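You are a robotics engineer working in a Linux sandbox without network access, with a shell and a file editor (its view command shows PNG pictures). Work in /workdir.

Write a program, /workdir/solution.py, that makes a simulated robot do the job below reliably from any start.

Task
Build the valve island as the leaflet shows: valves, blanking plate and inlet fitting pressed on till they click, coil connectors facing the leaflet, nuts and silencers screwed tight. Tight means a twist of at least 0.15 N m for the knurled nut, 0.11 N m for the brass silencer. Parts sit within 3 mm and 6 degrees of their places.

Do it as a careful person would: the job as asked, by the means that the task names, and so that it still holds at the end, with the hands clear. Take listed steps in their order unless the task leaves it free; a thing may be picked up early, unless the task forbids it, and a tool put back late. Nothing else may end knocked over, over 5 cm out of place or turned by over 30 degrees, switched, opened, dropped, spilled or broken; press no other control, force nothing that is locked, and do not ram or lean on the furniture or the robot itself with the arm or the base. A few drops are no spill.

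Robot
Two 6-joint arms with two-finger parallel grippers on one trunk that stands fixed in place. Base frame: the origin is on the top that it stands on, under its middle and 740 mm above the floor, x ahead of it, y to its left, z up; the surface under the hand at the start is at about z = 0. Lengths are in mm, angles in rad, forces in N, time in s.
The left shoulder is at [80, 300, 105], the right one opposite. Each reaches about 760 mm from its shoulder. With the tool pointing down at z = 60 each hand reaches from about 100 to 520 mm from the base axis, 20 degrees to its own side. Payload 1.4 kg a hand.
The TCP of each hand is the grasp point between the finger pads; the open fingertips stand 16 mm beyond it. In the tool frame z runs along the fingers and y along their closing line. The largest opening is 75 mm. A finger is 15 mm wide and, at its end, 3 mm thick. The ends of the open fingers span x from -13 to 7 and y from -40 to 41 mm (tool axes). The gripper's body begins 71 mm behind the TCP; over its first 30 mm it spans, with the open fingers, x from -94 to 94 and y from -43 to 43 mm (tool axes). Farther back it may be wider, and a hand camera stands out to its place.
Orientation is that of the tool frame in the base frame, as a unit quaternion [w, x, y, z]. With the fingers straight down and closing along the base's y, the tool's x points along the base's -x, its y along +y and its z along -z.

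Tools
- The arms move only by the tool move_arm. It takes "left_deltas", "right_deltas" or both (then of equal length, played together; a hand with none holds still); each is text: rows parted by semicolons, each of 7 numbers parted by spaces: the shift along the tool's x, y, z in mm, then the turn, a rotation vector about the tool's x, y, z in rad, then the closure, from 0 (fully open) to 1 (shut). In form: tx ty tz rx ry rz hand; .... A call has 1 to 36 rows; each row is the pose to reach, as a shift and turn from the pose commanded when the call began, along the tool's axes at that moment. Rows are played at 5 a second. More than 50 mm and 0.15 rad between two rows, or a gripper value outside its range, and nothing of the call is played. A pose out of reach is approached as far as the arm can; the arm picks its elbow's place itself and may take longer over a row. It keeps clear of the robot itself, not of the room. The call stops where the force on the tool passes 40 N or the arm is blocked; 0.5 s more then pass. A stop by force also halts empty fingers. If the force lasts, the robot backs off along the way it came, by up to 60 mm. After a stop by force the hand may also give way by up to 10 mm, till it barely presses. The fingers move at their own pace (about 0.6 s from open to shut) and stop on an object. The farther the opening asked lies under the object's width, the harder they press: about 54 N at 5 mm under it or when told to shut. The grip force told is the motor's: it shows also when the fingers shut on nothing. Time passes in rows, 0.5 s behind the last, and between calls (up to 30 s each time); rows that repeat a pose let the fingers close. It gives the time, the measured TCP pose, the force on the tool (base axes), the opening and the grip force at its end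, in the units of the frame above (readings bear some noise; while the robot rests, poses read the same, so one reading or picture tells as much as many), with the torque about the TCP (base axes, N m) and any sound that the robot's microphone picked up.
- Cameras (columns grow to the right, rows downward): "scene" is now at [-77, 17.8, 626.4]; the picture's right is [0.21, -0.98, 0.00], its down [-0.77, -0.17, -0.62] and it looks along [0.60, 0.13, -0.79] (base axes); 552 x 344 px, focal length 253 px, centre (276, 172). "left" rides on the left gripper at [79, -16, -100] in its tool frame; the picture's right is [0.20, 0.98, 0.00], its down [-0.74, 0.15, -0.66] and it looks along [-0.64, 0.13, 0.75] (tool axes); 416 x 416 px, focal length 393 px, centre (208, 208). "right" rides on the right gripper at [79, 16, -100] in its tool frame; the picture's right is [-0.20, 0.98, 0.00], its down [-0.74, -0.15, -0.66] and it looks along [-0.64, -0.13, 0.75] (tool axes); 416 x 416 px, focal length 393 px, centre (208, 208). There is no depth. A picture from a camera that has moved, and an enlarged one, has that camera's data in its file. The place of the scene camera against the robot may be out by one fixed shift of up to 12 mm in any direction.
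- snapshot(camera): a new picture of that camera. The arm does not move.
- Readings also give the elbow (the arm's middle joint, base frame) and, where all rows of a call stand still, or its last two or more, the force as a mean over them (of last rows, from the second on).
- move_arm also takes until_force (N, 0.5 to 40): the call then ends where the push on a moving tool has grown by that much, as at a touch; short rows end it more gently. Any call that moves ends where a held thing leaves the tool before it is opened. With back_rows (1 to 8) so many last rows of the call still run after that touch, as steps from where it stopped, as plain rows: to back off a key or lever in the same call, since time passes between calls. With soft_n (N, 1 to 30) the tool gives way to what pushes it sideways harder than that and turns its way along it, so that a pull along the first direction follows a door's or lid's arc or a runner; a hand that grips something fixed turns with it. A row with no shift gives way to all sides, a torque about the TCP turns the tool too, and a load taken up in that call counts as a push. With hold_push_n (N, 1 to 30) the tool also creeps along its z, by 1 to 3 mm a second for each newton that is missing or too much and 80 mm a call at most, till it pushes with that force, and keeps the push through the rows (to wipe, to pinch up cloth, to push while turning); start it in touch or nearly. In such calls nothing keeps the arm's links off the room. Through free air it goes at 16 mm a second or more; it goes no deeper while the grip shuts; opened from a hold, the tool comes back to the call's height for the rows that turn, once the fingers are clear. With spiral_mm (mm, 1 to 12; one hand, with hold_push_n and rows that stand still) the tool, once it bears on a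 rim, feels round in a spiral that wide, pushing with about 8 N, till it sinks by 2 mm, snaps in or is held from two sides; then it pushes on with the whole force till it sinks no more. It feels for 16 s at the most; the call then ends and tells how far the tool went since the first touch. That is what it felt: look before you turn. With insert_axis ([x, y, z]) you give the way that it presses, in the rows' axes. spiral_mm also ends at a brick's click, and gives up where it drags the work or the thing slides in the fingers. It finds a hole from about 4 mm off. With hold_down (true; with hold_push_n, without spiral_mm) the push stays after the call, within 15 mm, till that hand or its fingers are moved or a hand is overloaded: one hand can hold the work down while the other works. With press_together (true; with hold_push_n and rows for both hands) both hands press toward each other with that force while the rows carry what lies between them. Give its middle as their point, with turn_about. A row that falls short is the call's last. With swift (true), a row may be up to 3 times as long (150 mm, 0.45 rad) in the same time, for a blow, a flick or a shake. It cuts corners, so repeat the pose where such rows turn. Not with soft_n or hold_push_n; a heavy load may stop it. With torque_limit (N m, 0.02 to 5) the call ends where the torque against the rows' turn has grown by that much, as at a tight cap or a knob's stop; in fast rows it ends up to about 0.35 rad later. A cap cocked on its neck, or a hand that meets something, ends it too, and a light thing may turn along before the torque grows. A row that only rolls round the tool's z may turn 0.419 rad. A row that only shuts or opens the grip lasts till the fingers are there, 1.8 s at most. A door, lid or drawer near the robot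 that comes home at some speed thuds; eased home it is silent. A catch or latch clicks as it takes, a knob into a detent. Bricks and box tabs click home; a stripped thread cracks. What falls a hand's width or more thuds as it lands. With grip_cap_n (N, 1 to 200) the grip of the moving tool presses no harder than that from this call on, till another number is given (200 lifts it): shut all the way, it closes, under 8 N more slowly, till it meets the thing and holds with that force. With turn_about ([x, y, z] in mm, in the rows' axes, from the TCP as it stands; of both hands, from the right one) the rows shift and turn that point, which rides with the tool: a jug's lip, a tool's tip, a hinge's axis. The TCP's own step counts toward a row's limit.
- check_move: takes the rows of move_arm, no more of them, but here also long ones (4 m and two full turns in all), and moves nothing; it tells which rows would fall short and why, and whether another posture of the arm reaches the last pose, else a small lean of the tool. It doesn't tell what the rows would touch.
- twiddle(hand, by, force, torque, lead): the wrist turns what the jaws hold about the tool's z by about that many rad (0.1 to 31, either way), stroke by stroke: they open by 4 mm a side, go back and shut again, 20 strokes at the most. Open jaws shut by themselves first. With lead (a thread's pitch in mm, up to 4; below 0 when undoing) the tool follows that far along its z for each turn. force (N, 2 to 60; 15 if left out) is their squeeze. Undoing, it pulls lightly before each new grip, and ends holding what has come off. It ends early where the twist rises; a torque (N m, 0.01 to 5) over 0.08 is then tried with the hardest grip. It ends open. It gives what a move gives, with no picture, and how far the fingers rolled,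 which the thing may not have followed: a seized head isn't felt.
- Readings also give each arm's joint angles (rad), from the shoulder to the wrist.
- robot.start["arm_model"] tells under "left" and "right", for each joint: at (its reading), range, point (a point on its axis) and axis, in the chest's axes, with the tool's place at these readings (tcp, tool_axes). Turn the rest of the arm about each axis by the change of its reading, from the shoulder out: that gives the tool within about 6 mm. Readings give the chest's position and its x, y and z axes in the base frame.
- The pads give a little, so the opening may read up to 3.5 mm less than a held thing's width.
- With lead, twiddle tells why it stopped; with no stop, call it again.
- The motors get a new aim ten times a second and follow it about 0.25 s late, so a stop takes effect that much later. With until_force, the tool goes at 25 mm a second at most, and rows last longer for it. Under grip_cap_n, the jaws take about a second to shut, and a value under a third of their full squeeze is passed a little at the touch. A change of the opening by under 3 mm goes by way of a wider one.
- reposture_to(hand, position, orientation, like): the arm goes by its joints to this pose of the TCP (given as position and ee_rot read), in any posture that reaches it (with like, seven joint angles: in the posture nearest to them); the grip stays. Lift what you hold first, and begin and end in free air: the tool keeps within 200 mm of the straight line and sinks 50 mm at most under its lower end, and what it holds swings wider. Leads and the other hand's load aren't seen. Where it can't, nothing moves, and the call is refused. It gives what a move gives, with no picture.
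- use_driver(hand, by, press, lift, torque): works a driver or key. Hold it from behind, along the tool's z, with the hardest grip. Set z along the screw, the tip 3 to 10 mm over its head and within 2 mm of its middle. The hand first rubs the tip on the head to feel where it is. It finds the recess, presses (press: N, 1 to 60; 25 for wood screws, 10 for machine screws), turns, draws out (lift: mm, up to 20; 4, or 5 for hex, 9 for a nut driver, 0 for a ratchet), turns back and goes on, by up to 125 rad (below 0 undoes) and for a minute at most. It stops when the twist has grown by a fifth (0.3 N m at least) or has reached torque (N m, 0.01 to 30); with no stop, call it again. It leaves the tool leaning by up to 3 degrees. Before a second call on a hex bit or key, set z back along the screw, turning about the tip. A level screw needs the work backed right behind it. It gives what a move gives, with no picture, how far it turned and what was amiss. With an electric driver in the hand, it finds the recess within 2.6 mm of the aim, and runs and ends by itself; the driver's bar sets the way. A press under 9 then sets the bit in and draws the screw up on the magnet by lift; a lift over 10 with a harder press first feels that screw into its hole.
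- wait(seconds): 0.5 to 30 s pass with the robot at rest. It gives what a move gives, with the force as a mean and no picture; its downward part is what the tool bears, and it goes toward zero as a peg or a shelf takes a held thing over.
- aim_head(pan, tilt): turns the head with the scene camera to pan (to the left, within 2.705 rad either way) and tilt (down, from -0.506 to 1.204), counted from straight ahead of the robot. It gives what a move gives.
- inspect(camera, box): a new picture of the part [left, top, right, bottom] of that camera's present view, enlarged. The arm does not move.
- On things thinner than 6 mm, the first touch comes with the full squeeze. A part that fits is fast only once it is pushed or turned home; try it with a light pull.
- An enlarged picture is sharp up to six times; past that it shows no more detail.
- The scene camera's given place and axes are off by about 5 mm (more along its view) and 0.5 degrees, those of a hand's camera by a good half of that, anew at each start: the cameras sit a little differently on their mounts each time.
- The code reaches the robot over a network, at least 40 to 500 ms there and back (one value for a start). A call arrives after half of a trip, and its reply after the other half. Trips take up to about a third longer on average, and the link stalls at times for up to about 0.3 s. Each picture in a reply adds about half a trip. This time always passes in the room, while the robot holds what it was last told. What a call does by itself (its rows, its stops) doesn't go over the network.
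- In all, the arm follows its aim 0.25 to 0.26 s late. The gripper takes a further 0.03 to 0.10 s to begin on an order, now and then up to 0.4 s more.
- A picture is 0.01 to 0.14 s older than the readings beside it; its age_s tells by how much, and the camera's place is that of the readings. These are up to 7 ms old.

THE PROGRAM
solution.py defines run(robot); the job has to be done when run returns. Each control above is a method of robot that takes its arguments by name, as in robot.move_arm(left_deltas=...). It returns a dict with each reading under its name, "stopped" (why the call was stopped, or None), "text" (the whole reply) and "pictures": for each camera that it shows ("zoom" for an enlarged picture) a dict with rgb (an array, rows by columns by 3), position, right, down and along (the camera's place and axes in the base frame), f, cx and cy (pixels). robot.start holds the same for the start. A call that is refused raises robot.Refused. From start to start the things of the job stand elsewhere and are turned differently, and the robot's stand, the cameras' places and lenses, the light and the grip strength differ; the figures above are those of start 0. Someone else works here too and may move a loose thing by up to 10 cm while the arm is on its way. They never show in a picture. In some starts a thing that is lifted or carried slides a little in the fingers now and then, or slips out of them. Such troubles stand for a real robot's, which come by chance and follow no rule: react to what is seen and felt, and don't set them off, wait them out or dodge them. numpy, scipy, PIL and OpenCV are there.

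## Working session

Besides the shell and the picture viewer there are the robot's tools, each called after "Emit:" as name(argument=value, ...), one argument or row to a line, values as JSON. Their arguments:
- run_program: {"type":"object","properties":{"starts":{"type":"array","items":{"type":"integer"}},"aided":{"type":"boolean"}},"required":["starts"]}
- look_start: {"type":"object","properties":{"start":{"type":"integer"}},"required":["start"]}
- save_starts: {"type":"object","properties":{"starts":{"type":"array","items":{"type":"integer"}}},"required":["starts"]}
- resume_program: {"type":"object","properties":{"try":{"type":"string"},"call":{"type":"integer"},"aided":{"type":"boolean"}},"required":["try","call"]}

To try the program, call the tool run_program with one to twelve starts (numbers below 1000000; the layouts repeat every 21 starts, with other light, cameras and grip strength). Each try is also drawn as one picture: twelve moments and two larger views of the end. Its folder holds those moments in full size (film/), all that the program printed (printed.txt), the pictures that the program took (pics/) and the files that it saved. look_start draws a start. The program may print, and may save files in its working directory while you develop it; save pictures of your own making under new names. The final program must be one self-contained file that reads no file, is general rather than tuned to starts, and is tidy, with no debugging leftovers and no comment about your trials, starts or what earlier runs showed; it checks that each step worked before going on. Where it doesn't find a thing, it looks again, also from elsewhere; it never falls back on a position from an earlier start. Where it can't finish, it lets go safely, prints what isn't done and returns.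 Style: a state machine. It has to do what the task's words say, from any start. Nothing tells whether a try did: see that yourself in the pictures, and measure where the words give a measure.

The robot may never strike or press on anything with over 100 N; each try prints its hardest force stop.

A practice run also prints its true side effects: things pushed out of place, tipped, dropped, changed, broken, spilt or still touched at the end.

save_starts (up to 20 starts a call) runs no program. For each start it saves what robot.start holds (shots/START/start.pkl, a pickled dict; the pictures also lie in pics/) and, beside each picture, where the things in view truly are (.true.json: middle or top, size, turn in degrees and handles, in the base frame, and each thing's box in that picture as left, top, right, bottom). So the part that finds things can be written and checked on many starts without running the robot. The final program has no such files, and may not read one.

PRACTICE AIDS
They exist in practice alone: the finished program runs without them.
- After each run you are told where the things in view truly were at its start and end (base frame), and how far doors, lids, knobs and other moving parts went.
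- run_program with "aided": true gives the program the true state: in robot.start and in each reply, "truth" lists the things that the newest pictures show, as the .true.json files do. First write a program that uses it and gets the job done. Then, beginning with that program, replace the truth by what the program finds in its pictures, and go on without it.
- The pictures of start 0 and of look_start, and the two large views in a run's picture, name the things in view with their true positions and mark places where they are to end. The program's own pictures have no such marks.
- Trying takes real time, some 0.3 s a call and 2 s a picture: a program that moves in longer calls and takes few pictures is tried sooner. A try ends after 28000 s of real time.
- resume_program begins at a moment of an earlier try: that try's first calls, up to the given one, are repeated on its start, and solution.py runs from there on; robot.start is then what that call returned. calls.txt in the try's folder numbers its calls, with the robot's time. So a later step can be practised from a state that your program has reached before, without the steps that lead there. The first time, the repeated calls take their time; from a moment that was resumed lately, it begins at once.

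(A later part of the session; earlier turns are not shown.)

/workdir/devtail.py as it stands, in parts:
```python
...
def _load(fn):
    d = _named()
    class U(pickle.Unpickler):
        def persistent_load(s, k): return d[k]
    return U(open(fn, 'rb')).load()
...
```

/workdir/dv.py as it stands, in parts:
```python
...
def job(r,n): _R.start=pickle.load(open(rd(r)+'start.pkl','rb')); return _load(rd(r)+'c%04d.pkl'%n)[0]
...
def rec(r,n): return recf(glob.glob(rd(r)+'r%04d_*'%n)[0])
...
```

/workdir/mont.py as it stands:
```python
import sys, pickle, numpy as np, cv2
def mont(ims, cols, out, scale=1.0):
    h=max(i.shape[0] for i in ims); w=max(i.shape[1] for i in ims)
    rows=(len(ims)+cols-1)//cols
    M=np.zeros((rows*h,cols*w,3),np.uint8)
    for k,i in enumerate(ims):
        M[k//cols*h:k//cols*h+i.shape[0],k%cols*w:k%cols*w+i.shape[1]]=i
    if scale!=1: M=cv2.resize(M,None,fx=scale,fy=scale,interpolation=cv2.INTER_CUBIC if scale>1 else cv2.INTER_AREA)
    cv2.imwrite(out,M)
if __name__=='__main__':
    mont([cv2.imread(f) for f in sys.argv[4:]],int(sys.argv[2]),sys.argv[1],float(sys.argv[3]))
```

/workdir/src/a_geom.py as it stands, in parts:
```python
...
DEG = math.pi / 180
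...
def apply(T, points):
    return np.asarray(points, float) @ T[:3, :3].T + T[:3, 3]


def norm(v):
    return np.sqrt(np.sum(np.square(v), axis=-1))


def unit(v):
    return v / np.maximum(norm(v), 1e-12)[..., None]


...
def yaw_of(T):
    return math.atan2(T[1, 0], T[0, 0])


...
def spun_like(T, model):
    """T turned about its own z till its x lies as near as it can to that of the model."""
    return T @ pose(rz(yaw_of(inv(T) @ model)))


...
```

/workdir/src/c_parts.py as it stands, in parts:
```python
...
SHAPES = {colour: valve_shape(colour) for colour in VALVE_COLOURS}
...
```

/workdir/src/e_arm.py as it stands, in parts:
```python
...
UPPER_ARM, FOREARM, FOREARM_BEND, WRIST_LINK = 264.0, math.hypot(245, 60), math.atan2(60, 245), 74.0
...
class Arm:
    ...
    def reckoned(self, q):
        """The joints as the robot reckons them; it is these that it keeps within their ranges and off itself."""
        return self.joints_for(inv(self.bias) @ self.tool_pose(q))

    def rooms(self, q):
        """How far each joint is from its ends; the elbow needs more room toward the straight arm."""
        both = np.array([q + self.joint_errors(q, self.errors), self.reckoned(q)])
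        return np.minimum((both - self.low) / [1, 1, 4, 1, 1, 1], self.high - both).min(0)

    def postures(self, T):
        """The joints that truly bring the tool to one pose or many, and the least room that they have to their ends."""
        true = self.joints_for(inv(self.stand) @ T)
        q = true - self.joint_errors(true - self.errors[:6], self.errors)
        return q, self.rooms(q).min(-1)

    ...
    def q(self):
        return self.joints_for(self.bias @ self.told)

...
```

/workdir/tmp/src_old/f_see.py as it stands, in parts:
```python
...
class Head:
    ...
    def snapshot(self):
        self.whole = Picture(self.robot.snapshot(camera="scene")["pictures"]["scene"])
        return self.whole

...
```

```bash
cd /workdir; ./raw 042_start138 249 306 | cut -c1-260 | head -120; ls runs/042_start138 | grep -E "^o0(2[4-9]|30)"
```

```text
#250 1 t 460.6 F (-1.0 -0.3 -0.8) M (-0.03 -0.01 -0.03) w 33.6 0.1 (577.6 365.5 87.2)
#252 18 t 465.4 F (2.2 0.5 1.0) M (0.01 0.03 0.02) w 33.6 0.0 (700.4 397.5 63.9)
#253 5 t 467.2 F (2.1 0.7 0.5) M (0.0 0.0 -0.04) w 33.6 0.0 (700.9 396.7 42.7)
swaying 3.16
#255 wait 1 t 469.0 F (2.6 0.4 -0.4) M (0.0 0.01 0.01) w 33.6 0.0 (699.6 396.7 39.8)
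locate 0.6 [10.9 1.7 7.0 0.2 1.7 -1.5]
#257 4 t 471.2 F (-4.2 -0.2 0.5) M (-0.01 0.03 0.01) w 33.6 0.1 (705.8 397.5 38.1)
#258 2 t 472.4 F (-4.6 -0.7 0.2) M (-0.02 0.01 -0.02) w 33.6 0.0 (708.7 399.6 41.0)
#259 2 t 473.7 F (-2.0 -1.1 -1.7) M (0.04 0.01 -0.01) w 33.6 0.1 (710.8 399.3 37.2)
#260 4 t 475.3 F (1.2 -0.5 0.4) M (0.0 -0.03 0.02) w 33.6 0.0 (714.4 399.5 30.4)
#261 2 t 476.5 F (3.3 1.4 0.3) M (0.06 0.01 0.03) w 33.6 0.1 (712.5 400.6 26.1)
locate 0.77 [0.1 -1.0 -1.2 -0.0 -0.5 -0.2]
#263 6 t 479.1 F (-1.2 -0.8 1.5) M (0.02 0.02 0.01) w 33.6 0.2 (692.5 395.9 2.0)
#264 4 t 480.7 F (-0.4 -1.0 3.7) M (0.06 -0.03 0.04) w 33.5 0.1 (713.3 398.7 38.3)
#265 4 t 482.4 F (-7.6 -1.3 19.4) M (0.27 0.14 0.13) w 33.3 0.1 (724.7 400.6 105.7)
#266 6 t 484.5 F (-6.6 -0.7 19.1) M (0.2 0.28 0.2) w 33.5 0.1 (731.6 401.8 189.8)
#267 6 t 486.1 F (7.4 1.6 16.4) M (0.11 0.1 0.11) w 33.5 0.0 (737.7 405.0 212.8)
!267 left hand out of reach, approached as far as the arm can: row 4 (row 4: joint 3 at its end (1 is at the shoulder); short by 1
#268 reposture_to 1 t 487.4 F (3.8 0.6 3.2) M (0.0 0.04 0.0) w 33.6 0.1 (739.6 405.9 215.7)
at grip [19.5 5.7 207.6 5.7 -28.2 -0.3]
#269 1 t 488.3 F (-4.9 -0.7 3.8) M (0.04 0.05 0.0) w 18.8 49.7 (737.2 405.3 159.0)
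!269 stopped in row 1 (left hand): the arm was blocked (hand on something outside); the commanded pose is now the measured one
#270 reposture_to 1 t 490.9 F (-88.9 -18.6 2.2) M (0.24 0.0 0.15) w 18.8 50.0 (705.1 397.6 38.0)
!270 stopped (left hand): the arm was blocked (hand on something outside); the commanded pose is now the measured one
#271 8 t 494.4 F (-103.1 -37.7 22.4) M (1.63 5.5 -1.63) w 18.8 50.2 (678.6 392.3 -13.7)
!271 stopped in row 1 (left hand): the arm was blocked (hand on something outside); the commanded pose is now the measured one
#272 reposture_to 1 t 496.3 F (-103.1 -39.6 22.9) M (1.56 5.34 -1.72) w 18.8 49.8 (679.3 393.1 -10.7)
!272 stopped (left hand): the arm was blocked (hand on something outside); the commanded pose is now the measured one
TROUBLE the left arm fell short
== 272 t496 RECOVER silencer | cpu 75 MB 116
#273 reposture_to 1 t 498.3 F (-99.0 -40.8 23.3) M (1.48 5.15 -1.87) w 18.8 50.1 (681.1 395.4 -5.5)
!273 stopped (left hand): the arm was blocked (hand on something outside); the commanded pose is now the measured one
#274 5 t 500.2 F (-90.7 -44.0 27.1) M (0.63 3.03 -1.37) w 18.8 50.3 (673.3 409.1 -8.5)
!274 stopped in row 1 (left hand): the arm was blocked (hand on something outside); the commanded pose is now the measured one
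#275 reposture_to 1 t 502.2 F (-80.0 -50.3 33.4) M (2.06 2.21 -1.44) w 18.8 50.1 (658.9 407.5 -3.7)
!275 stopped (left hand): the arm was blocked (hand on something outside); the commanded pose is now the measured one
TROUBLE the left arm fell short
== 275 t502 RECOVER silencer | cpu 75 MB 116
#276 reposture_to 1 t 504.1 F (-79.7 -48.5 33.4) M (2.32 1.54 -0.7) w 18.8 50.2 (656.1 407.0 1.4)
!276 stopped (left hand): the arm was blocked (hand on something outside); the commanded pose is now the measured one
#277 5 t 506.1 F (-75.5 -48.4 33.8) M (2.32 1.34 -0.88) w 18.8 49.6 (652.6 406.0 5.5)
!277 stopped in row 1 (left hand): the arm was blocked (hand on something outside); the commanded pose is now the measured one
#278 reposture_to 1 t 508.0 F (-70.7 -46.6 33.7) M (2.33 1.29 -1.22) w 18.8 50.1 (648.4 405.2 9.3)
!278 stopped (left hand): the arm was blocked (hand on something outside); the commanded pose is now the measured one
TROUBLE the left arm fell short
== 278 t508 RECOVER silencer | cpu 75 MB 116
#279 reposture_to 1 t 509.9 F (-64.5 -41.2 32.2) M (2.32 1.07 -0.95) w 18.8 50.1 (644.9 404.9 12.5)
!279 stopped (left hand): the arm was blocked (hand on something outside); the commanded pose is now the measured one
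#280 5 t 511.9 F (-56.8 -35.6 32.9) M (2.22 0.93 -1.35) w 18.8 50.1 (639.3 403.7 16.3)
!280 stopped in row 1 (left hand): the arm was blocked (hand on something outside); the commanded pose is now the measured one
#281 reposture_to 1 t 513.8 F (-44.1 -22.3 28.9) M (2.08 0.63 -1.2) w 18.8 49.6 (635.3 403.9 20.2)
!281 stopped (left hand): the arm was blocked (hand on something outside); the commanded pose is now the measured one
TROUBLE the left arm fell short
== 281 t513 RECOVER silencer | cpu 75 MB 116
#282 reposture_to 1 t 515.7 F (-22.9 -8.6 22.9) M (1.89 0.22 -0.87) w 18.8 50.4 (634.3 405.6 22.0)
!282 stopped (left hand): the arm was blocked (hand on something outside); the commanded pose is now the measured one
#283 5 t 517.8 F (5.4 3.6 7.7) M (0.78 0.37 -0.55) w 18.8 50.4 (635.7 407.8 25.2)
!283 left hand out of reach, approached as far as the arm can: row 1 (row 1: joint 5 at its end (1 is at the shoulder); short by 1
#284 reposture_to 1 t 518.8 F (2.2 1.8 13.7) M (1.06 0.31 -0.44) w 18.8 50.3 (635.1 406.6 37.4)
TROUBLE the left arm fell short
== 284 t518 RECOVER silencer | cpu 75 MB 116
#285 reposture_to 1 t 520.3 F (-7.2 -2.5 10.4) M (1.12 -0.01 -0.64) w 18.8 50.3 (635.6 408.0 55.8)
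!285 stopped (left hand): the arm was blocked (hand on something outside); the commanded pose is now the measured one
#286 7 t 521.3 F (0.4 0.4 0.4) M (0.2 0.05 -0.12) w 18.8 49.9 (631.5 406.1 32.0)
!286 left hand out of reach, approached as far as the arm can: row 1 (row 1: joint 5 at its end (1 is at the shoulder); short by 2
#287 reposture_to 1 t 522.3 F (-1.4 2.0 4.1) M (0.3 0.11 -0.04) w 18.8 49.8 (634.2 406.3 40.3)
TROUBLE the left arm fell short
== 287 t522 RECOVER silencer | cpu 75 MB 116
#288 reposture_to 1 t 523.5 F (-2.0 -0.9 10.9) M (0.89 0.25 0.01) w 18.8 50.1 (631.0 404.7 40.0)
#289 6 t 525.8 F (2.6 1.2 -2.5) M (-0.08 -0.04 0.0) w 18.8 49.9 (568.3 374.1 27.8)
== 289 t525 SET_DOWN silencer | cpu 75 MB 116
TROUBLE no clear way for the left arm
== 289 t525 RECOVER silencer | cpu 75 MB 116
#290 reposture_to 1 t 527.5 F (-2.3 -1.6 1.8) M (0.07 -0.02 -0.01) w 18.8 50.2 (573.1 375.2 37.9)
#291 5 t 529.3 F (2.2 2.3 0.5) M (0.22 0.08 0.03) w 18.8 50.2 (570.4 374.5 35.4)
== 291 t529 SET_DOWN silencer | cpu 75 MB 116
#293 36 t 537.8 F (0.3 0.0 0.4) M (0.0 0.0 -0.02) w 18.8 50.0 (620.7 364.2 310.3)
#294 15 t 541.7 F (3.5 0.9 1.2) M (-0.02 0.01 -0.03) w 18.8 50.3 (726.6 397.0 240.4)
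#295 5 t 543.5 F (-5.9 -1.8 -3.3) M (0.0 -0.08 0.01) w 18.8 50.7 (720.6 396.3 221.5)
load astray 0.0
swaying 3.36
#298 wait 1 t 545.7 F (-5.2 -0.5 -1.9) M (0.02 0.0 -0.05) w 18.8 50.0 (721.3 396.3 226.7)
load 0.0 [-50.6 0.0 110.3 0.0 -30.0 -0.0] 18.8
#300 7 t 548.4 F (-2.2 -1.1 -0.9) M (-0.02 -0.03 -0.01) w 18.8 50.3 (721.8 396.9 218.6)
#301 3 t 549.9 F (-1.4 -0.7 -0.7) M (0.02 0.01 0.05) w 18.8 49.8 (722.3 397.3 215.5)
#302 3 t 551.4 F (-2.1 -0.8 -1.4) M (0.01 -0.03 0.02) w 18.8 49.9 (724.2 397.6 209.2)
#303 3 t 552.8 F (-3.0 0.4 -1.0) M (0.0 -0.02 -0.03) w 18.8 49.7 (725.8 397.8 200.6)
set down [2.2 0.9 -6.1 -0.0 0.9 -0.2]
#304 3 t 554.4 F (-1.5 -1.2 -1.0) M (0.03 -0.01 -0.02) w 37.8 0.0 (725.5 397.8 200.5)
!304 heard: thud
#305 5 t 556.2 F (1.8 0.6 -0.8) M (0.01 -0.11 -0.01) w 37.8 0.2 (726.8 398.1 221.3)
== 305 t556 EXAMINE silencer | cpu 76 MB 116
o0245_island.jpg
o0246_seated.jpg
o0249_examine.jpg
o0256_locate.jpg
o0262_locate.jpg
o0299_load.jpg
o0308_examine.jpg
```

```bash
cd /workdir; ls runs/042_start138/film | head -20; python3 mont.py tmp/a.png 4 1 runs/042_start138/o0249_examine.jpg runs/042_start138/o0256_locate.jpg runs/042_start138/o0262_locate.jpg runs/042_start138/o0299_load.jpg; grep -nE "^ *(26[2-9]|27[0-2])[ .:]" runs/042_start138/calls.txt | cut -c1-420
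```

```text
00_0s.png
01_38s.png
02_79s.png
03_164s.png
04_267s.png
05_409s.png
06_570s.png
07_706s.png
08_874s.png
09_1083s.png
10_1336s.png
11_1621s.png
262:262 476.8 s inspect
263:263 479.1 s move_arm
264:264 480.7 s move_arm
265:265 482.4 s move_arm
266:266 484.5 s move_arm
267:267 486.1 s move_arm
268:268 487.4 s reposture_to
269:269 488.3 s move_arm
270:270 490.9 s reposture_to
271:271 494.4 s move_arm
272:272 496.3 s reposture_to
```

View /workdir/tmp/a.png

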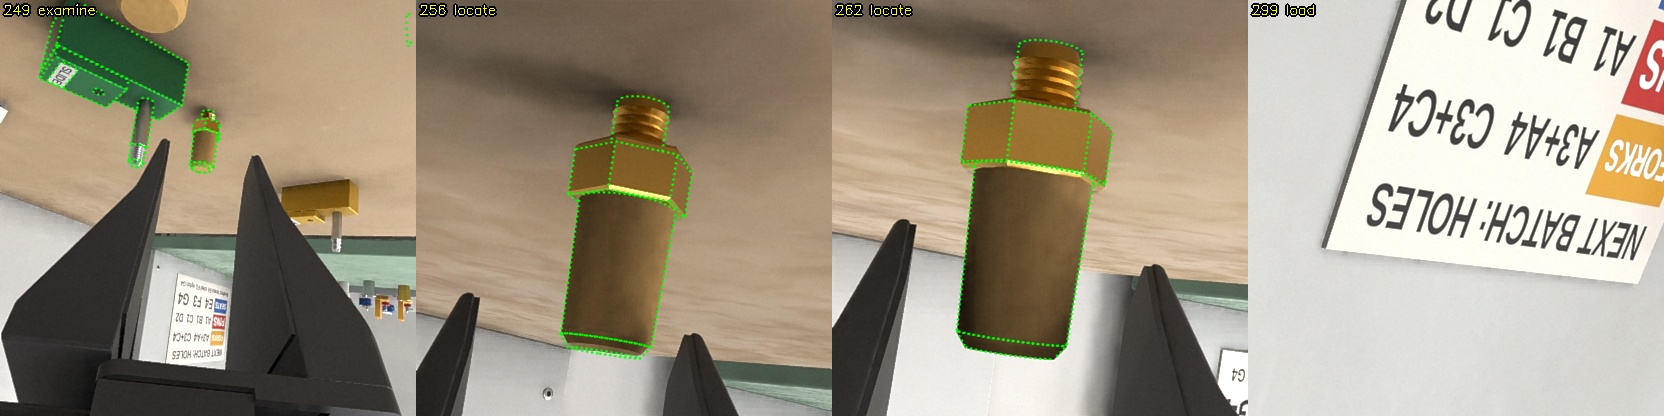

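```bash
cd /workdir; cat > tmp/q.py <<'E'
exec(open("dv.py").read())
J=job('042_start138',249); a=J.arm; m=J.move; W=J.world
print(a.side,a.foot, m.source[:3,3], W.M[:3,3], yaw_of(W.M)/DEG)
h=m.source@m.grip
print(np.round(h,2)); q,r=a.postures(h); print(q/DEG, a.rooms(q)/DEG, a.low/DEG, a.high/DEG, a.reckoned(q)/DEG)
print(a.errors[:6]/DEG,a.errors[6:9])
for n in (256,262):
    R=rec('042_start138',n) if 0 else _load('runs/042_start138/r%04d_locate.pkl'%n)
    print(n,R['poses'][0][:3,3],R['tool'][:3,3], a.postures(R['tool'])[0]/DEG)
    h=spun_like(R['poses'][0],m.source)@m.grip; q,r=a.postures(h); print(q/DEG, a.rooms(q)/DEG, a.reckoned(q)/DEG)
    print([ (t['name'],t['centre']) for t in R['truth'] if 'silen' in t['name']])
E
./py tmp/q.py; grep -E '^  !(267|269)' runs/042_start138/log.txt
```

```text
left [ 60. 300.   0.] [700.56 398.74   0.02] [414.34 217.42  -0.  ] -134.94888760272235
[[ -0.64   0.14   0.76 690.27]
 [  0.09   0.99  -0.11 400.18]
 [ -0.77   0.    -0.64  30.64]
 [  0.     0.     0.     1.  ]]
[12.24 57.68 52.74 27.75 15.18 11.9 ] [135.81  48.88   3.33  50.1   72.78 104.3 ] [-173.    -88.     17.76  -88.    -88.   -118.  ] [148. 118. 175.  88.  88. 118.] [11.8  69.12 31.06 37.9  14.88 11.56]
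[-0.05 -0.36  0.23 -6.19  0.04  1.8 ] [-2.58 -2.34  0.34]
256 [711.41 400.41   6.98] [691.5  398.11  61.45] [12.04 55.27 51.3  29.79 15.11 11.43]
[12.   64.9  36.26 38.74 14.61 12.15] [136.05  41.24  -1.    38.7   73.34 104.06] [11.57 76.76 13.76 49.3  14.34 11.81]
[('brass silencer', [699.0, 397.0, 22.0]), ('brass silencer', [534.0, 336.0, 53.0])]
262 [711.48 399.44   5.8 ] [703.97 402.2   48.6 ] [11.97 57.46 51.62 24.84 14.42 11.77]
[11.94 63.68 39.24 36.43 14.66 12.01] [136.11  41.02  -1.    39.48  73.3  104.19] [11.52 76.98 13.76 48.52 14.39 11.68]
[('brass silencer', [699.0, 397.0, 22.0]), ('brass silencer', [534.0, 336.0, 53.0])]
  !267 left hand out of reach, approached as far as the arm can: row 4 (row 4: joint 3 at its end (1 is at the shoulder); short by 14.0 mm and 0.017 rad)
  !269 stopped in row 1 (left hand): the arm was blocked (hand on something outside); the commanded pose is now the measured one
```

```bash
cd /workdir; ls runs/042_start138 | grep -vE "^[orcs][0-9]{4}" ; cp solution.py tmp/sol042.py; cat > solution.py <<'E'
import cv2, numpy as np
def run(robot):
    s = robot.start
    print(s["text"][:900])
    r = robot.aim_head(pan=0.55, tilt=0.6)
    print(r["text"][:900])
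    r = robot.inspect(camera="scene", box=[176, 100, 376, 230])
    cv2.imwrite("z.png", r["pictures"]["zoom"]["rgb"][..., ::-1])
    r = robot.snapshot(camera="left")
    cv2.imwrite("l.png", r["pictures"]["left"]["rgb"][..., ::-1])
    print([(t["name"], t["centre"]) for t in r["truth"] if "silen" in t["name"]])
E
```

```text
calls.txt
film
film.png
log.txt
pics
printed.txt
solution.py
start.pkl
```

Emit:
resume_program(
  try="042_start138",
  call=266,
  aided=true,
)

```text
start 138: the program ran to its end; ended at 487 s after 3 calls; force stops 0; side effects: none; picture: runs/043_start138/film.png
truly, at the start (base frame, mm): solenoid coil middle [189.0, 86.0, 14.0], turned -86.0 degrees; solenoid coil middle [243.0, 239.0, 14.0], turned 96.0 degrees; solenoid coil middle [351.0, 70.0, 14.0], turned -71.0 degrees; solenoid coil middle [365.0, -156.0, 14.0], turned 155.0 degrees; blue valve middle [379.0, 493.0, 33.0], turned 15.0 degrees; knurled nut middle [120.0, -30.0, 8.0], turned -1.0 degrees; red valve middle [332.0, 321.0, 33.0], turned -131.0 degrees; knurled nut middle [479.0, 166.0, 8.0], turned -68.0 degrees; green valve middle [651.0, 332.0, 33.0], turned -19.0 degrees; knurled nut middle [155.0, -70.0, 8.0], turned 25.0 degrees; yellow valve middle [780.0, 536.0, 33.0], turned 60.0 degrees; knurled nut middle [252.0, 28.0, 8.0], turned -178.0 degrees; brass silencer middle [699.0, 397.0, 22.0], turned -70.0 degrees; brass silencer middle [303.0, -30.0, 22.0], turned -172.0 degrees; blue inlet fitting middle [472.0, 387.0, 20.0], turned 91.0 degrees; blanking plate middle [538.0, 460.0, 8.0], turned 92.0 degrees
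truly, at the end (base frame, mm): solenoid coil middle [189.0, 86.0, 14.0], turned -86.0 degrees; solenoid coil middle [243.0, 239.0, 14.0], turned 96.0 degrees; solenoid coil middle [351.0, 70.0, 14.0], turned -71.0 degrees; solenoid coil middle [365.0, -156.0, 14.0], turned 155.0 degrees; knurled nut middle [120.0, -30.0, 8.0], turned -1.0 degrees; red valve middle [332.0, 321.0, 33.0], turned -131.0 degrees; knurled nut middle [479.0, 166.0, 8.0], turned -68.0 degrees; green valve middle [651.0, 332.0, 33.0], turned -19.0 degrees; knurled nut middle [155.0, -70.0, 8.0], turned 25.0 degrees; yellow valve middle [781.0, 544.0, 33.0], turned 57.0 degrees; knurled nut middle [252.0, 28.0, 8.0], turned -178.0 degrees; brass silencer middle [699.0, 397.0, 22.0], turned -70.0 degrees; leaflet middle [703.0, 36.0, 133.0], turned -131.0 degrees
time_s: 484.5
left_position: [731.6, 401.7, 189.8]
left_ee_rot: [0.544, 0.067, 0.837, -0.003]
left_ft_force: [-6.3, -0.7, 19.3]
left_moment: [0.22, 0.32, 0.17]
left_gripper_width: 33.5
left_grasp_force: 0.1
left_joint angles: [-0.202, 1.22, 0.0, 0.033, 0.756, 1.309, -0.195]
left_elbow: [323.1, 354.1, 196.0]
right_position: [204.5, -269.0, 140.4]
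right_ee_rot: [-0.001, -0.104, 0.995, 0.002]
right_ft_force: [-0.1, 0.2, -0.3]
right_moment: [-0.03, 0.0, 0.0]
right_gripper_width: 75.0
right_grasp_force: 0.1
right_joint angles: [0.206, -0.304, 0.0, 2.021, 1.426, 1.567, 0.0]
right_elbow: [1.9, -312.0, 357.2]
left joints allow a turn about the tool's z of: [1.745, -0.175]
chest position: [0.1, 0.1, 105.1]
chest axes: [[1.0, 0.0, 0.0004], [0.0, 1.0, 0.0003], [-0.0004, -0.0003, 1.0]]
head pan, tilt: [-0.744, 0.939]
stops so far: 2
time_s: 485.7
left_position: [735.9, 403.8, 234.3]
left_ee_rot: [0.59, 0.074, 0.804, 0.013]
left_ft_force: [-3.4, -1.5, 1.0]
left_moment: [0.03, 0.1, 0.03]
left_gripper_width: 33.5
left_grasp_force: 0.0
left_joint angles: [-0.202, 1.175, 0.0, 0.033, 0.681, 1.311, -0.197]
left_elbow: [318.1, 353.0, 207.0]
right_position: [204.5, -269.0, 140.4]
right_ee_rot: [-0.001, -0.104, 0.995, 0.002]
right_ft_force: [0.0, 0.1, -1.0]
right_moment: [0.04, 0.0, 0.03]
right_gripper_width: 75.0
right_grasp_force: 0.0
right_joint angles: [0.206, -0.304, 0.0, 2.021, 1.426, 1.567, 0.0]
right_elbow: [1.9, -312.0, 357.2]
chest position: [0.1, 0.1, 105.1]
chest axes: [[1.0, 0.0, 0.0001], [0.0, 1.0, 0.0001], [-0.0001, -0.0001, 1.0]]
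head pan, tilt: [-0.7, 0.927]
stops so far: 3
stopped: the robot was blocked; the commanded pose is now the measured one
[('brass silencer', [699.0, 397.0, 22.0]), ('brass silencer', [534.0, 336.0, 53.0])]
```

```bash
cd /workdir; cp tmp/sol042.py solution.py; python3 mont.py tmp/a.png 3 1 runs/043_start138/z.png runs/043_start138/l.png $(ls runs/043_start138/film/*.png | tail -1)
```

```text
(no output)
```

View /workdir/tmp/a.png

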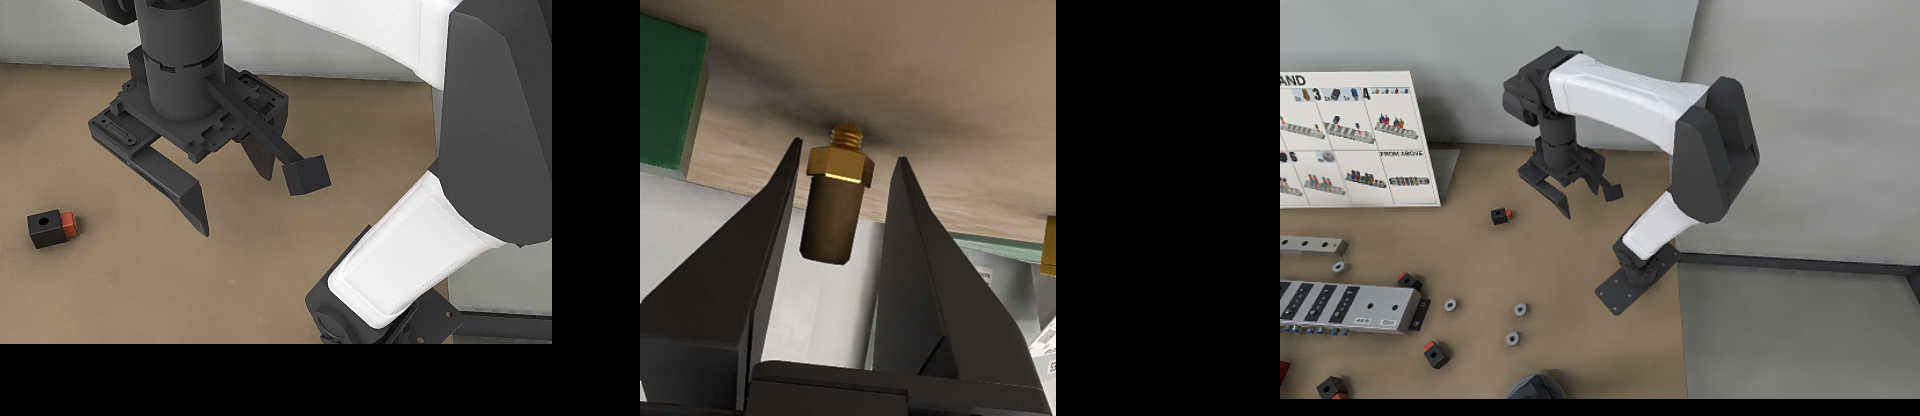

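```bash
cd /workdir; cat > tmp/q.py <<'E'
exec(open("dv.py").read())
import glob,os
rows=[]
for d in sorted(glob.glob('runs/04[0-2]_start*')+glob.glob('runs/039_start*')):
    cs=sorted(int(os.path.basename(f)[1:5]) for f in glob.glob(d+'/c*.pkl'))
    for f in sorted(glob.glob(d+'/r*_locate.pkl')):
        n=int(os.path.basename(f)[1:5]); c=[x for x in cs if x<n]
        if not c: continue
        try:
            R=_load(f); T=R['poses'][0]
            if norm(T[:2,3]-[60,300])<560 and norm(T[:2,3]-[60,-300])<560: continue
            J=job(os.path.basename(d),c[-1])
        except Exception as e: continue
        a=J.arm; q=a.postures(R['tool'])[0]; b=(a.reckoned(q)[2]-FOREARM_BEND)/DEG; bt=(q[2]-FOREARM_BEND)/DEG
        if min(b,bt)>48 or not R['truth']: continue
        k=R['kinds'][0]; mid=apply(T,SHAPES[k].centre)
        t=min(R['truth'],key=lambda t:norm(np.array(t['centre'])-mid)); e=mid-np.array(t['centre']); out=unit((mid-a.foot)*[1,1,0])
        rows.append((b,bt,d[5:],n,k,e@out,e[2],a.errors[3]/DEG))
for r in sorted(rows)[:45]: print('%.0f %.0f %s %d %s rad %.1f z %.1f e4 %.1f'%r)
E
./py tmp/q.py
```

```text
12 23 040_start111 209 yellow rad 4.2 z 4.4 e4 -4.2
15 38 042_start138 256 silencer rad 13.4 z 6.5 e4 -6.2
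15 38 042_start138 262 silencer rad 13.1 z 5.3 e4 -6.2
15 22 040_start63 170 plate rad -1.2 z 3.1 e4 -1.5
16 18 042_start140 644 red rad -0.4 z 5.2 e4 -0.5
16 21 039_start0 611 yellow rad 2.4 z 1.1 e4 -1.9
17 38 042_start138 723 green rad 9.1 z 3.2 e4 -6.4
17 24 039_start0 58 yellow rad 0.6 z 4.4 e4 -2.0
17 22 040_start63 150 plate rad -1.4 z 2.6 e4 -1.5
17 15 039_start3 64 nut rad -7.0 z 3.2 e4 0.2
18 22 039_start0 126 plate rad 1.3 z 0.7 e4 -2.0
18 23 039_start0 628 yellow rad 1.8 z 0.9 e4 -1.9
18 27 042_start132 584 yellow rad -2.6 z 4.5 e4 -4.0
18 22 039_start0 372 plate rad 1.8 z 0.6 e4 -2.2
19 10 039_start8 81 blue rad -10.8 z 2.7 e4 1.1
19 23 042_start145 688 coil rad 3.4 z 0.7 e4 -1.7
20 14 039_start8 541 blue rad -11.7 z 1.6 e4 1.5
20 25 039_start0 93 plate rad 1.2 z 3.2 e4 -2.0
20 24 039_start0 144 plate rad 2.3 z 1.5 e4 -2.0
20 24 039_start0 155 plate rad 2.2 z 2.6 e4 -2.0
21 41 042_start138 893 green rad 8.0 z 3.9 e4 -6.3
21 25 040_start63 133 plate rad -1.6 z 2.8 e4 -1.5
22 15 039_start8 137 yellow rad -10.1 z 4.5 e4 1.1
22 19 039_start8 477 green rad -11.6 z 2.6 e4 1.4
22 20 039_start8 64 plate rad -12.3 z 2.4 e4 1.1
23 29 042_start131 88 coil rad 4.4 z 4.6 e4 -1.9
23 42 042_start138 732 green rad 6.3 z 2.9 e4 -6.4
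23 28 042_start131 851 coil rad 4.6 z 3.2 e4 -1.7
23 27 042_start145 691 coil rad 3.5 z 1.5 e4 -1.7
23 25 042_start140 651 red rad -1.6 z 4.5 e4 -0.5
23 21 040_start71 310 plate rad 2.4 z 2.3 e4 1.8
24 30 039_start9 796 coil rad -5.7 z 1.1 e4 -1.9
24 15 042_start141 742 coil rad 7.3 z 0.4 e4 3.2
24 18 039_start8 94 blue rad -10.3 z 3.3 e4 1.1
24 23 040_start71 738 green rad 3.7 z 3.4 e4 2.5
25 16 042_start141 746 coil rad 7.5 z 0.9 e4 3.2
25 21 042_start137 513 green rad -0.6 z 3.2 e4 2.3
26 34 042_start145 92 nut rad 2.1 z 4.4 e4 -2.3
26 23 042_start141 822 coil rad 6.0 z 1.3 e4 3.3
27 32 040_start63 222 silencer rad 1.3 z -0.4 e4 -1.5
27 44 042_start138 885 green rad 4.1 z 3.1 e4 -6.3
27 17 042_start137 564 yellow rad 4.6 z 3.6 e4 2.2
27 25 039_start3 80 silencer rad -3.7 z 1.1 e4 0.2
27 17 040_start106 247 yellow rad -2.2 z 3.9 e4 2.4
27 32 042_start132 175 coil rad -0.5 z 1.3 e4 -3.2
```

```bash
cd /workdir; cat runs/04[0-2]_*/log.txt runs/039*/log.txt | grep "^at grip" | tr -d '[]' | awk '{d=sqrt($3*$3+$4*$4+$5*$5); r=sqrt($6*$6+$7*$7+$8*$8); printf "%.0f %.0f\n", d, r}' | sort -n | uniq -c | tail -14 | tr '\n' ';'; echo; ./lf 042_start138 40 130 | cut -c1-250 | head -24; echo ...; ./lf 042_start138 560 1000 '^(settled|load |island|sight|swaying)' | cut -c1-230 | grep -v "CHOOSE" | head -70
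```

```text
      8 0 1;    298 1 0;    119 1 1;      6 2 0;      5 2 1;      2 3 1;      1 4 0;      2 4 1;      1 5 1;      1 7 0;      1 16 2;      1 39 1;      1 41 5;      1 209 29;
== 41 t50 CALIBRATE ;finger fit (0.85 0.85);fingers [-0.4 -0.6 1.9 0.0 0.0 0.0];sight 0.99 306 [-5.9 -12.4 0.3 -3.1 -3.6 -2.0];sight 0.98 415 [-1.5 0.7 0.2 -0.2 0.3 0.3];sight 0.97 562 [0.9 -0.3 0.8 0.2 0.4 0.2];sight 0.98 618 [-0.4 0.7 -0.8 0.2 -0.5
 55 t72 SEARCH 
 55 t72 PEER 
 55 t72 CHOOSE ;hemmed in coil [347.6 68.4 14.0]
 55 t72 EXAMINE silencer;examine coil ((0.34 [0.8 -1.1 0 0.0 0.0 0.4]))
 58 t79 CHOOSE silencer;hemmed in coil [348.4 67.3 14.0];hemmed in yellow [780.7 536.9 33.3]
 58 t79 EXAMINE silencer;examine yellow ((0.56 [5.8 4.8 0.0 0.0 -0.1 -0.5]))
 61 t115 CHOOSE silencer;hemmed in yellow [786.4 541.7 33.3]
 61 t115 EXAMINE silencer;examine blue ((0.82 [-3.0 0.8 -0.9 0.1 -0.1 0.1]))
 64 t121 CHOOSE silencer;hemmed in yellow [786.4 541.7 33.3]
 64 t121 FETCH silencer;fetch left blue tilt -50.11 width 8.70 26.70 9.00 False;locate 0.90 [3.5 -0.3 -0.8 -0.1 -0.2 1.1];locate 0.78 [-0.4 1.0 0.1 0.4 0.7 0.3];load 0.85 [0.2 -0.8 0.0 -0.3 -0.2 0.0] 8.30
 78 t145 PUSH silencer;locate 0.73 [0.4 0.9 4.3 0.7 -0.4 0.8];push yellow 76.00 [15.0 66.5 54.3 -10.2 11.1 91.1] [-178.9 89.4 0.0] True;  !108 stopped in row 4 (left hand): the arm was blocked; the commanded pose is now the measured one;  !110 stoppe
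 114 t215 SET_DOWN silencer;load astray 0.22;load 0.43 [8.2 -8.1 -7.6 -5.5 12.0 -5.1] 7.80;set down [-1.6 0.8 1.8 0.5 0.4 -0.1]
 123 t233 EXAMINE silencer;examine blue ((0.62 [14.4 2.6 -0.5 -0.3 -0.5 41.6]))
 126 t239 CHOOSE silencer
 126 t239 EXAMINE silencer;examine silencer ((0.94 [1.3 -0.6 0.1 0 0.0 2.2]))
 129 t246 CHOOSE silencer
 129 t246 FETCH silencer;fetch left silencer tilt -29.98 width 16 34 9.00 True;locate 0.86 [-1.5 -2.7 2.1 -1.1 -0.2 3.9];locate 0.87 [-0.4 -0.3 0.1 0 -0.1 -0.1];load 0.69 [-0.5 -0.3 0.2 -10.1 -0.3 -15.7] 16.90;
...
 561 t1039 FETCH plate;fetch left plate tilt -10.05 width 26 44 9.00 True;locate 0.97 [2.7 0.4 0.2 -0.7 0.3 0.2];load 0.84 [1.3 -1.1 0.2 -0.4 0.1 -0.1] 25.30
 575 t1062 INSERT plate;  !577 stopped in row 9 (left hand): the held thing left the tool; the commanded pose is now the mea;TROUBLE the plate has slipped out
 577 t1065 RECOVER plate
 579 t1068 EXAMINE plate;confirm plate 0.39 [435.6 388.7 8.0] 0.87 216;examine plate ((0.42 [27.2 27.1 -3.6 -2.9 7.2 45.9]))
 584 t1073 FETCH plate;fetch left plate tilt -10.09 width 26 44 9.00 True;locate 0.91 [1.9 1.7 -0.1 -0.7 0.1 0.5];load 0.81 [1.1 -1.1 -0.3 -0.4 0.4 -0.3] 25.30
 597 t1096 INSERT plate;sight 0.98 469 [0.5 0.5 0.3 0 0.3 0.1];load 0.86 [0.2 -0.1 -0.3 0.0 0.2 0.1] 25.30;island 0.98 478 [-0.1 -0.3 -0.3 0.0 -0.2 -0.1];settled True [-0.4 0.1 -0.7 -0.2 0.4 0.0];load 0.84 [0.1 0 -0.1 0 0.1 0.1] 2
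 616 t1123 SEAT plate;down [-1.0 -0.2 2.2 0.2 0.3 -0.2] ();  !620 heard: snap;pushed [-1.0 -0.2 1.1 0.4 0.3 -0.3] ()
 623 t1134 VERIFY plate;island 0.97 435 [-0.4 -0.8 -0.1 0.1 -0.2 -0.1];seated 0.90 0.89 359 [0.1 0.2 0.4 0.9 -0.4 0]
 625 t1134 EXAMINE blue valve;examine red ((0.59 [-1.5 2.1 -0.6 0.1 0.1 0.0]))
 628 t1140 FETCH red valve;fetch left red tilt -9.95 width 26.00 44.00 9.00 True;locate 0.92 [1.4 -0.4 0 0.1 0.2 0.2];locate 0.77 [0.5 -0.8 -0.2 0.1 -0.2 0];load 0.80 [0.1 -1.1 -0.2 -0.3 -0.2 -0.2] 25.60
 641 t1160 INSERT red valve;sight 0.94 479 [-0.3 -0.1 -0.1 0 0.2 0.1];load 0.80 [0.4 -0.1 -0.1 0.1 0.3 0] 25.60;island 0.93 482 [0.4 0.1 0 0.0 -0.1 -0.1];settled True [0.0 -0.1 1.1 0.3 0 -0.1];load 0.85 [0 0.1 0 -0.1 0 0] 25.60;is
 658 t1181 SEAT red valve;down [-0.8 0.5 1.5 0.3 0.0 0.1] ();  !661 heard: snap;pushed [-0.7 -0.7 0.7 0.5 0.2 -0.2] ()
 664 t1192 VERIFY red valve;island 0.89 284 [0.4 0.2 0.4 0.1 0 -0.2];seated 0.84 0.85 558 [0 0 -0.1 0.2 0.0 0]
 666 t1192 FETCH blue valve;fetch left blue tilt -20.10 width 26.00 44.00 9.00 True;locate 0.94 [0.3 0.4 -0.8 -0.3 0.7 0.3];locate 0.86 [1.2 0 -0.3 -0.1 -0.2 0.0];load 0.84 [-0.3 -1.1 0.3 -0.1 0.3 -0.2] 25.60
 681 t1217 INSERT blue valve;sight 0.81 552 [-0.5 -0.2 -0.1 0.2 -0.2 0.3];load 0.87 [0.3 -0.1 -0.2 0.2 0.1 0] 25.60;island 0.84 558 [-0.1 0.2 0.4 -0.1 0.1 -0.2];settled True [0 0.1 1.1 0 0.4 0.2];load 0.89 [0.1 0.1 0 -0.1 0.0 0.0]
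 698 t1241 SEAT blue valve;down [-0.7 0.8 1.3 0.1 0.5 0.2] ();  !701 heard: snap;pushed [-0.8 1.1 0.6 0.2 0.7 0.2] ()
 704 t1253 VERIFY blue valve;island 0.84 282 [0.5 -0.2 0.5 0.1 0.1 -0.3];seated 0.81 0.83 517 [0 0.2 0.1 0.3 -0.5 0.1]
 706 t1253 EXAMINE green valve;examine yellow ()
 709 t1259 SEARCH green valve
 712 t1265 PEER green valve
 712 t1265 EXAMINE green valve;examine yellow ((0.24 [-1.3 5.0 -0.2 0.0 0.1 0.3]))
 715 t1273 EXAMINE green valve;examine green ((0.92 [4.3 0.5 0.3 0.0 -0.2 0]))
 718 t1280 FETCH green valve;fetch left green tilt -50.63 width 8.70 26.70 9.00 False;locate 0.85 [6.4 -2.0 3.3 -0.3 -0.3 0.2];locate 0.78 [-3.7 -1.1 -0.4 0.5 1.4 -1.2];swaying 9.36;load 0.76 [-7.8 -0.7 0.9 -1.5 -0.2 -1.1] 8.00
 742 t1318 PUSH green valve;locate 0.81 [5.0 0.5 2.1 0 0.1 -0.1];push yellow 68.00 [19.8 64.6 55.8 -2.0 -12.2 -96.2] [-190.7 -60.3 0.0] True;touch [-0.6 0.0 2.2];pushed along [-190.2 -63.3 -2.6]
 773 t1384 SET_DOWN green valve;load 0.77 [0.1 -0.1 -0.1 0.4 -0.2 0.2] 8.30;set down [-4.2 0.4 5.8 -0.2 0.2 0.4]
 782 t1406 EXAMINE green valve;examine green ((0.89 [0 -0.5 0.1 0.1 -0.2 -1.0]))
 785 t1412 EXAMINE green valve;examine yellow ((0.29 [9.6 -10.8 -0.4 0.0 -0.1 3.5]))
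 788 t1418 FETCH yellow valve;fetch left yellow tilt -49.92 width 34.00 52.00 7.09 False;locate 0.80 [1.1 -0.8 -1.0 0.3 -0.2 0.6];locate 0.87 [0 -0.8 -0.1 -0.1 -0.3 0.2];load 0.89 [0.7 -1.0 0 0 -0.3 -0.3] 33.70
 801 t1440 SET_DOWN yellow valve;TROUBLE the yellow has slipped out
 803 t1448 RECOVER yellow valve;  !804 stopped (left hand): the held thing left the tool; the commanded pose is now the measured one
 805 t1452 EXAMINE yellow valve;confirm yellow 0.40 [348.4 507.1 12.4] 0.78 418;examine yellow ((0.42 [-2.8 28.2 -23.1 -90.0 -0.5 -0.4]))
 810 t1459 FETCH yellow valve;fetch left yellow tilt 30.15 width 34.00 52.00 9.00 False;locate 0.81 [2.7 1.5 0.4 0.1 -0.6 -0.3];locate 0.88 [0.7 -0.2 0 0.4 -1.6 0.1];load 0.85 [1.0 -0.5 -0.6 -1.3 -1.1 -0.7] 33.70
 827 t1485 SET_DOWN yellow valve;load 0.72 [-0.2 -0.7 0.4 1.0 0.9 0.6] 33.70;set down [1.0 -0.4 -2.1 -0.5 0.7 -0.3]
 836 t1504 EXAMINE yellow valve;confirm yellow 0.37 [320.0 447.8 34.4] 0.86 477;examine yellow ((0.42 [-2.2 -2.2 -0.8 0.9 -0.4 -0.9]))
 840 t1509 FETCH yellow valve;fetch left yellow tilt 50.43 width 26.00 44.00 9.00 True;locate 0.80 [3.6 2.7 0 -0.3 -0.2 -0.3];locate 0.72 [-1.1 1.4 -0.2 0 0.0 0.3];load 0.79 [-0.1 -0.7 -1.6 -0.5 0.1 -0.3] 25.80
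 853 t1532 INSERT yellow valve;sight 0.94 362 [0.2 2.2 -0.2 -0.1 -0.1 -0.6];load 0.83 [1.4 0 -1.4 -0.6 0.1 -0.4] 25.80;island 0.94 364 [-0.5 -1.2 0 0.1 0.1 0.5];settled True [0.1 0.2 -0.3 -0.1 0.6 -0.1];load 0.83 [0.1 -0.1 -0.1 0.
 874 t1564 SEAT yellow valve
 876 t1569 VERIFY yellow valve;island 0.95 133 [-1.5 -0.5 -0.2 0.0 0.1 0.2];seated 0.77 0.82 425 [0.0 0.1 0.2 0.2 0.4 -0.3]
 878 t1569 FETCH green valve;fetch left green tilt -50.26 width 8.70 26.70 9.00 True;swaying 5.28;locate 0.91 [1.8 -0.2 3.0 0.2 1.1 0.1];locate 0.78 [4.0 -2.0 0.8 -0.4 0 -0.7];swaying 6.74;load 0.77 [2.1 -0.6 -0.6 0.7 0.1 0.5] 7.8
 903 t1605 INSERT green valve;  !905 heard: pop, pop;sight 0.87 103 [-1.0 2.8 -0.6 -0.1 -0.6 1.1];load astray 0.48;load 0.46 [-11.1 -3.8 20.4 -11.2 -17.5 -12.7] 7.80;TROUBLE the green is not held as it should be
 910 t1619 RECOVER green valve;stopped by hook;
```

```bash
cd /workdir; ./raw 042_start138 78 114 | cut -c1-170 | awk 'NR<14 || NR>28'; ./raw 042_start138 878 912 | cut -c1-170
```

```text
#80 36 t 154.5 F (-5.3 -1.0 -1.3) M (-0.02 0.08 -0.02) w 8.3 50.6 (762.0 520.3 151.6)
#81 10 t 157.3 F (-3.0 -0.8 -1.4) M (-0.03 0.06 0.0) w 8.3 49.6 (764.0 524.6 62.3)
#82 5 t 159.1 F (-2.9 -0.1 -0.9) M (-0.04 0.06 0.02) w 8.3 50.4 (769.8 524.4 63.1)
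locate 0.73 [0.4 0.9 4.3 0.7 -0.4 0.8]
#85 6 t 162.2 F (-1.5 -0.4 -1.6) M (-0.03 0.01 0.0) w 8.3 50.1 (777.2 499.6 57.3)
#86 5 t 164.0 F (-4.3 -0.9 -0.6) M (-0.01 0.04 0.01) w 8.3 50.2 (780.5 500.8 57.0)
push yellow 76.0 [15.0 66.5 54.3 -10.2 11.1 91.1] [-178.9 89.4 0.0] True
#87 5 t 165.8 F (0.4 0.7 -1.4) M (-0.03 0.06 -0.01) w 8.3 49.8 (789.5 503.0 58.6)
#88 2 t 167.1 F (1.0 0.2 -0.7) M (-0.02 0.0 -0.02) w 8.3 49.7 (790.9 501.8 59.3)
#89 2 t 168.3 F (3.3 1.1 -1.3) M (-0.04 0.01 -0.02) w 8.3 50.0 (789.9 502.3 55.2)
#90 2 t 169.5 F (3.8 0.6 -0.5) M (-0.01 0.03 -0.01) w 8.3 50.0 (791.4 503.2 53.5)
#91 2 t 170.8 F (1.3 0.3 -1.5) M (-0.05 0.05 -0.01) w 8.3 50.2 (790.2 501.7 55.6)
#92 2 t 172.0 F (2.0 1.0 -1.0) M (-0.01 0.06 0.02) w 8.3 49.6 (791.1 502.5 57.4)
#108 4 t 196.7 F (0.2 0.6 1.1) M (0.03 0.01 -0.04) w 8.1 50.0 (790.8 503.0 33.6)
!108 stopped in row 4 (left hand): the arm was blocked; the commanded pose is now the measured one
#109 reposture_to 1 t 197.8 F (1.1 0.2 0.4) M (-0.05 -0.03 0.01) w 8.1 50.2 (790.7 502.6 32.2)
#110 5 t 200.1 F (2.4 1.3 -0.1) M (-0.02 -0.09 -0.02) w 7.8 49.9 (795.9 504.7 15.5)
!110 stopped in row 5 (left hand): the arm was blocked; the commanded pose is now the measured one
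#111 reposture_to 1 t 201.1 F (2.3 0.7 1.2) M (-0.04 -0.14 -0.04) w 7.8 49.9 (800.1 506.0 31.7)
touch [8.7 5.4 -14.7]
#112 36 t 209.2 F (2.0 -0.4 0.5) M (0.15 -0.12 -0.04) w 7.8 50.4 (648.1 565.7 41.5)
#113 9 t 211.9 F (0.3 0.6 -1.2) M (0.03 0.01 -0.02) w 7.8 50.1 (603.0 582.9 1.9)
pushed along [-192.1 81.7 -55.5]
#114 14 t 215.5 F (0.9 0.6 -1.5) M (-0.01 0.09 0.05) w 7.8 50.1 (577.4 575.7 5.6)
== 114 t215 SET_DOWN silencer | cpu 67 MB 115
#879 1 t 1572.1 F (-0.2 -0.1 0.5) M (0.02 0.0 -0.03) w 26.7 0.1 (354.9 193.3 120.6)
#881 29 t 1579.4 F (3.9 0.8 0.8) M (-0.01 0.08 -0.02) w 26.7 0.1 (657.8 346.5 82.7)
#882 5 t 1581.2 F (-5.6 -0.2 -1.3) M (-0.02 -0.06 0.0) w 26.7 0.0 (656.8 347.1 72.3)
swaying 5.28
#884 wait 1 t 1583.0 F (-4.9 0.5 -0.8) M (0.02 -0.02 0.02) w 26.7 0.0 (658.9 346.8 76.6)
locate 0.91 [1.8 -0.2 3.0 0.2 1.1 0.1]
#886 4 t 1585.3 F (5.0 -0.1 -0.2) M (-0.01 0.06 -0.02) w 26.7 0.1 (658.1 347.1 47.8)
#887 4 t 1587.0 F (-0.7 0.2 -0.9) M (0.01 -0.05 0.03) w 26.7 0.0 (663.3 348.9 73.2)
#888 2 t 1588.2 F (-3.5 0.5 -1.1) M (-0.04 -0.02 -0.02) w 26.7 0.0 (658.4 347.5 68.0)
#889 2 t 1589.4 F (-5.0 -1.0 -1.5) M (-0.04 -0.03 0.01) w 26.7 0.0 (660.2 348.9 71.4)
#890 2 t 1590.6 F (-1.2 -0.1 -0.6) M (0.0 0.0 0.03) w 26.7 0.1 (659.8 349.0 66.5)
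#891 4 t 1592.2 F (-0.6 0.6 -0.4) M (0.02 0.02 -0.05) w 26.7 0.1 (659.8 348.4 53.0)
#892 2 t 1593.5 F (-0.5 -0.2 -0.6) M (-0.04 -0.03 0.03) w 26.7 0.0 (662.9 350.0 56.3)
locate 0.78 [4.0 -2.0 0.8 -0.4 -0.0 -0.7]
#894 5 t 1596.0 F (-2.0 -0.6 -0.8) M (-0.02 -0.02 0.05) w 26.7 0.1 (663.4 348.5 47.8)
#895 2 t 1597.2 F (-0.1 0.6 0.3) M (0.02 -0.02 0.01) w 26.7 0.1 (663.8 347.9 43.5)
#896 2 t 1598.5 F (-1.5 -0.2 0.3) M (0.02 0.0 0.04) w 26.7 0.2 (664.4 347.5 42.4)
#897 2 t 1599.7 F (-2.3 0.5 0.0) M (-0.02 0.03 -0.02) w 26.7 0.0 (664.3 346.4 45.4)
#898 2 t 1600.9 F (-2.7 0.9 -0.1) M (0.01 0.0 -0.01) w 26.7 0.0 (665.1 347.4 45.2)
at grip [-0.7 -0.6 0.1 0.0 -0.3 -0.5]
#899 1 t 1602.0 F (-3.1 0.7 0.8) M (0.01 -0.06 0.01) w 8.0 49.8 (665.5 347.1 45.6)
#900 6 t 1604.0 F (3.9 -0.8 -0.5) M (0.03 0.01 -0.02) w 8.0 49.8 (671.4 347.3 67.7)
swaying 6.74
#902 wait 1 t 1605.8 F (2.9 0.4 -1.3) M (0.0 0.0 0.04) w 7.8 50.0 (668.1 347.5 62.6)
load 0.77 [2.1 -0.6 -0.6 0.7 0.1 0.5] 7.8
== 903 t1605 INSERT green valve | cpu 140 MB 247
#905 36 t 1615.2 F (0.1 -0.2 -0.6) M (-0.03 0.02 0.01) w 7.8 49.9 (392.1 199.9 229.7)
!905 heard: pop, pop
#906 7 t 1617.4 F (0.0 -0.1 -1.2) M (0.06 -0.03 -0.01) w 7.8 50.5 (417.3 199.9 124.1)
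#907 5 t 1619.2 F (-0.2 0.0 -1.4) M (0.0 0.02 0.0) w 7.8 49.9 (415.9 197.9 110.2)
sight 0.87 103 [-1.0 2.8 -0.6 -0.1 -0.6 1.1]
load astray 0.48
load 0.46 [-11.1 -3.8 20.4 -11.2 -17.5 -12.7] 7.8
TROUBLE the green is not held as it should be
== 910 t1619 RECOVER green valve | cpu 141 MB 247
stopped by hook
```

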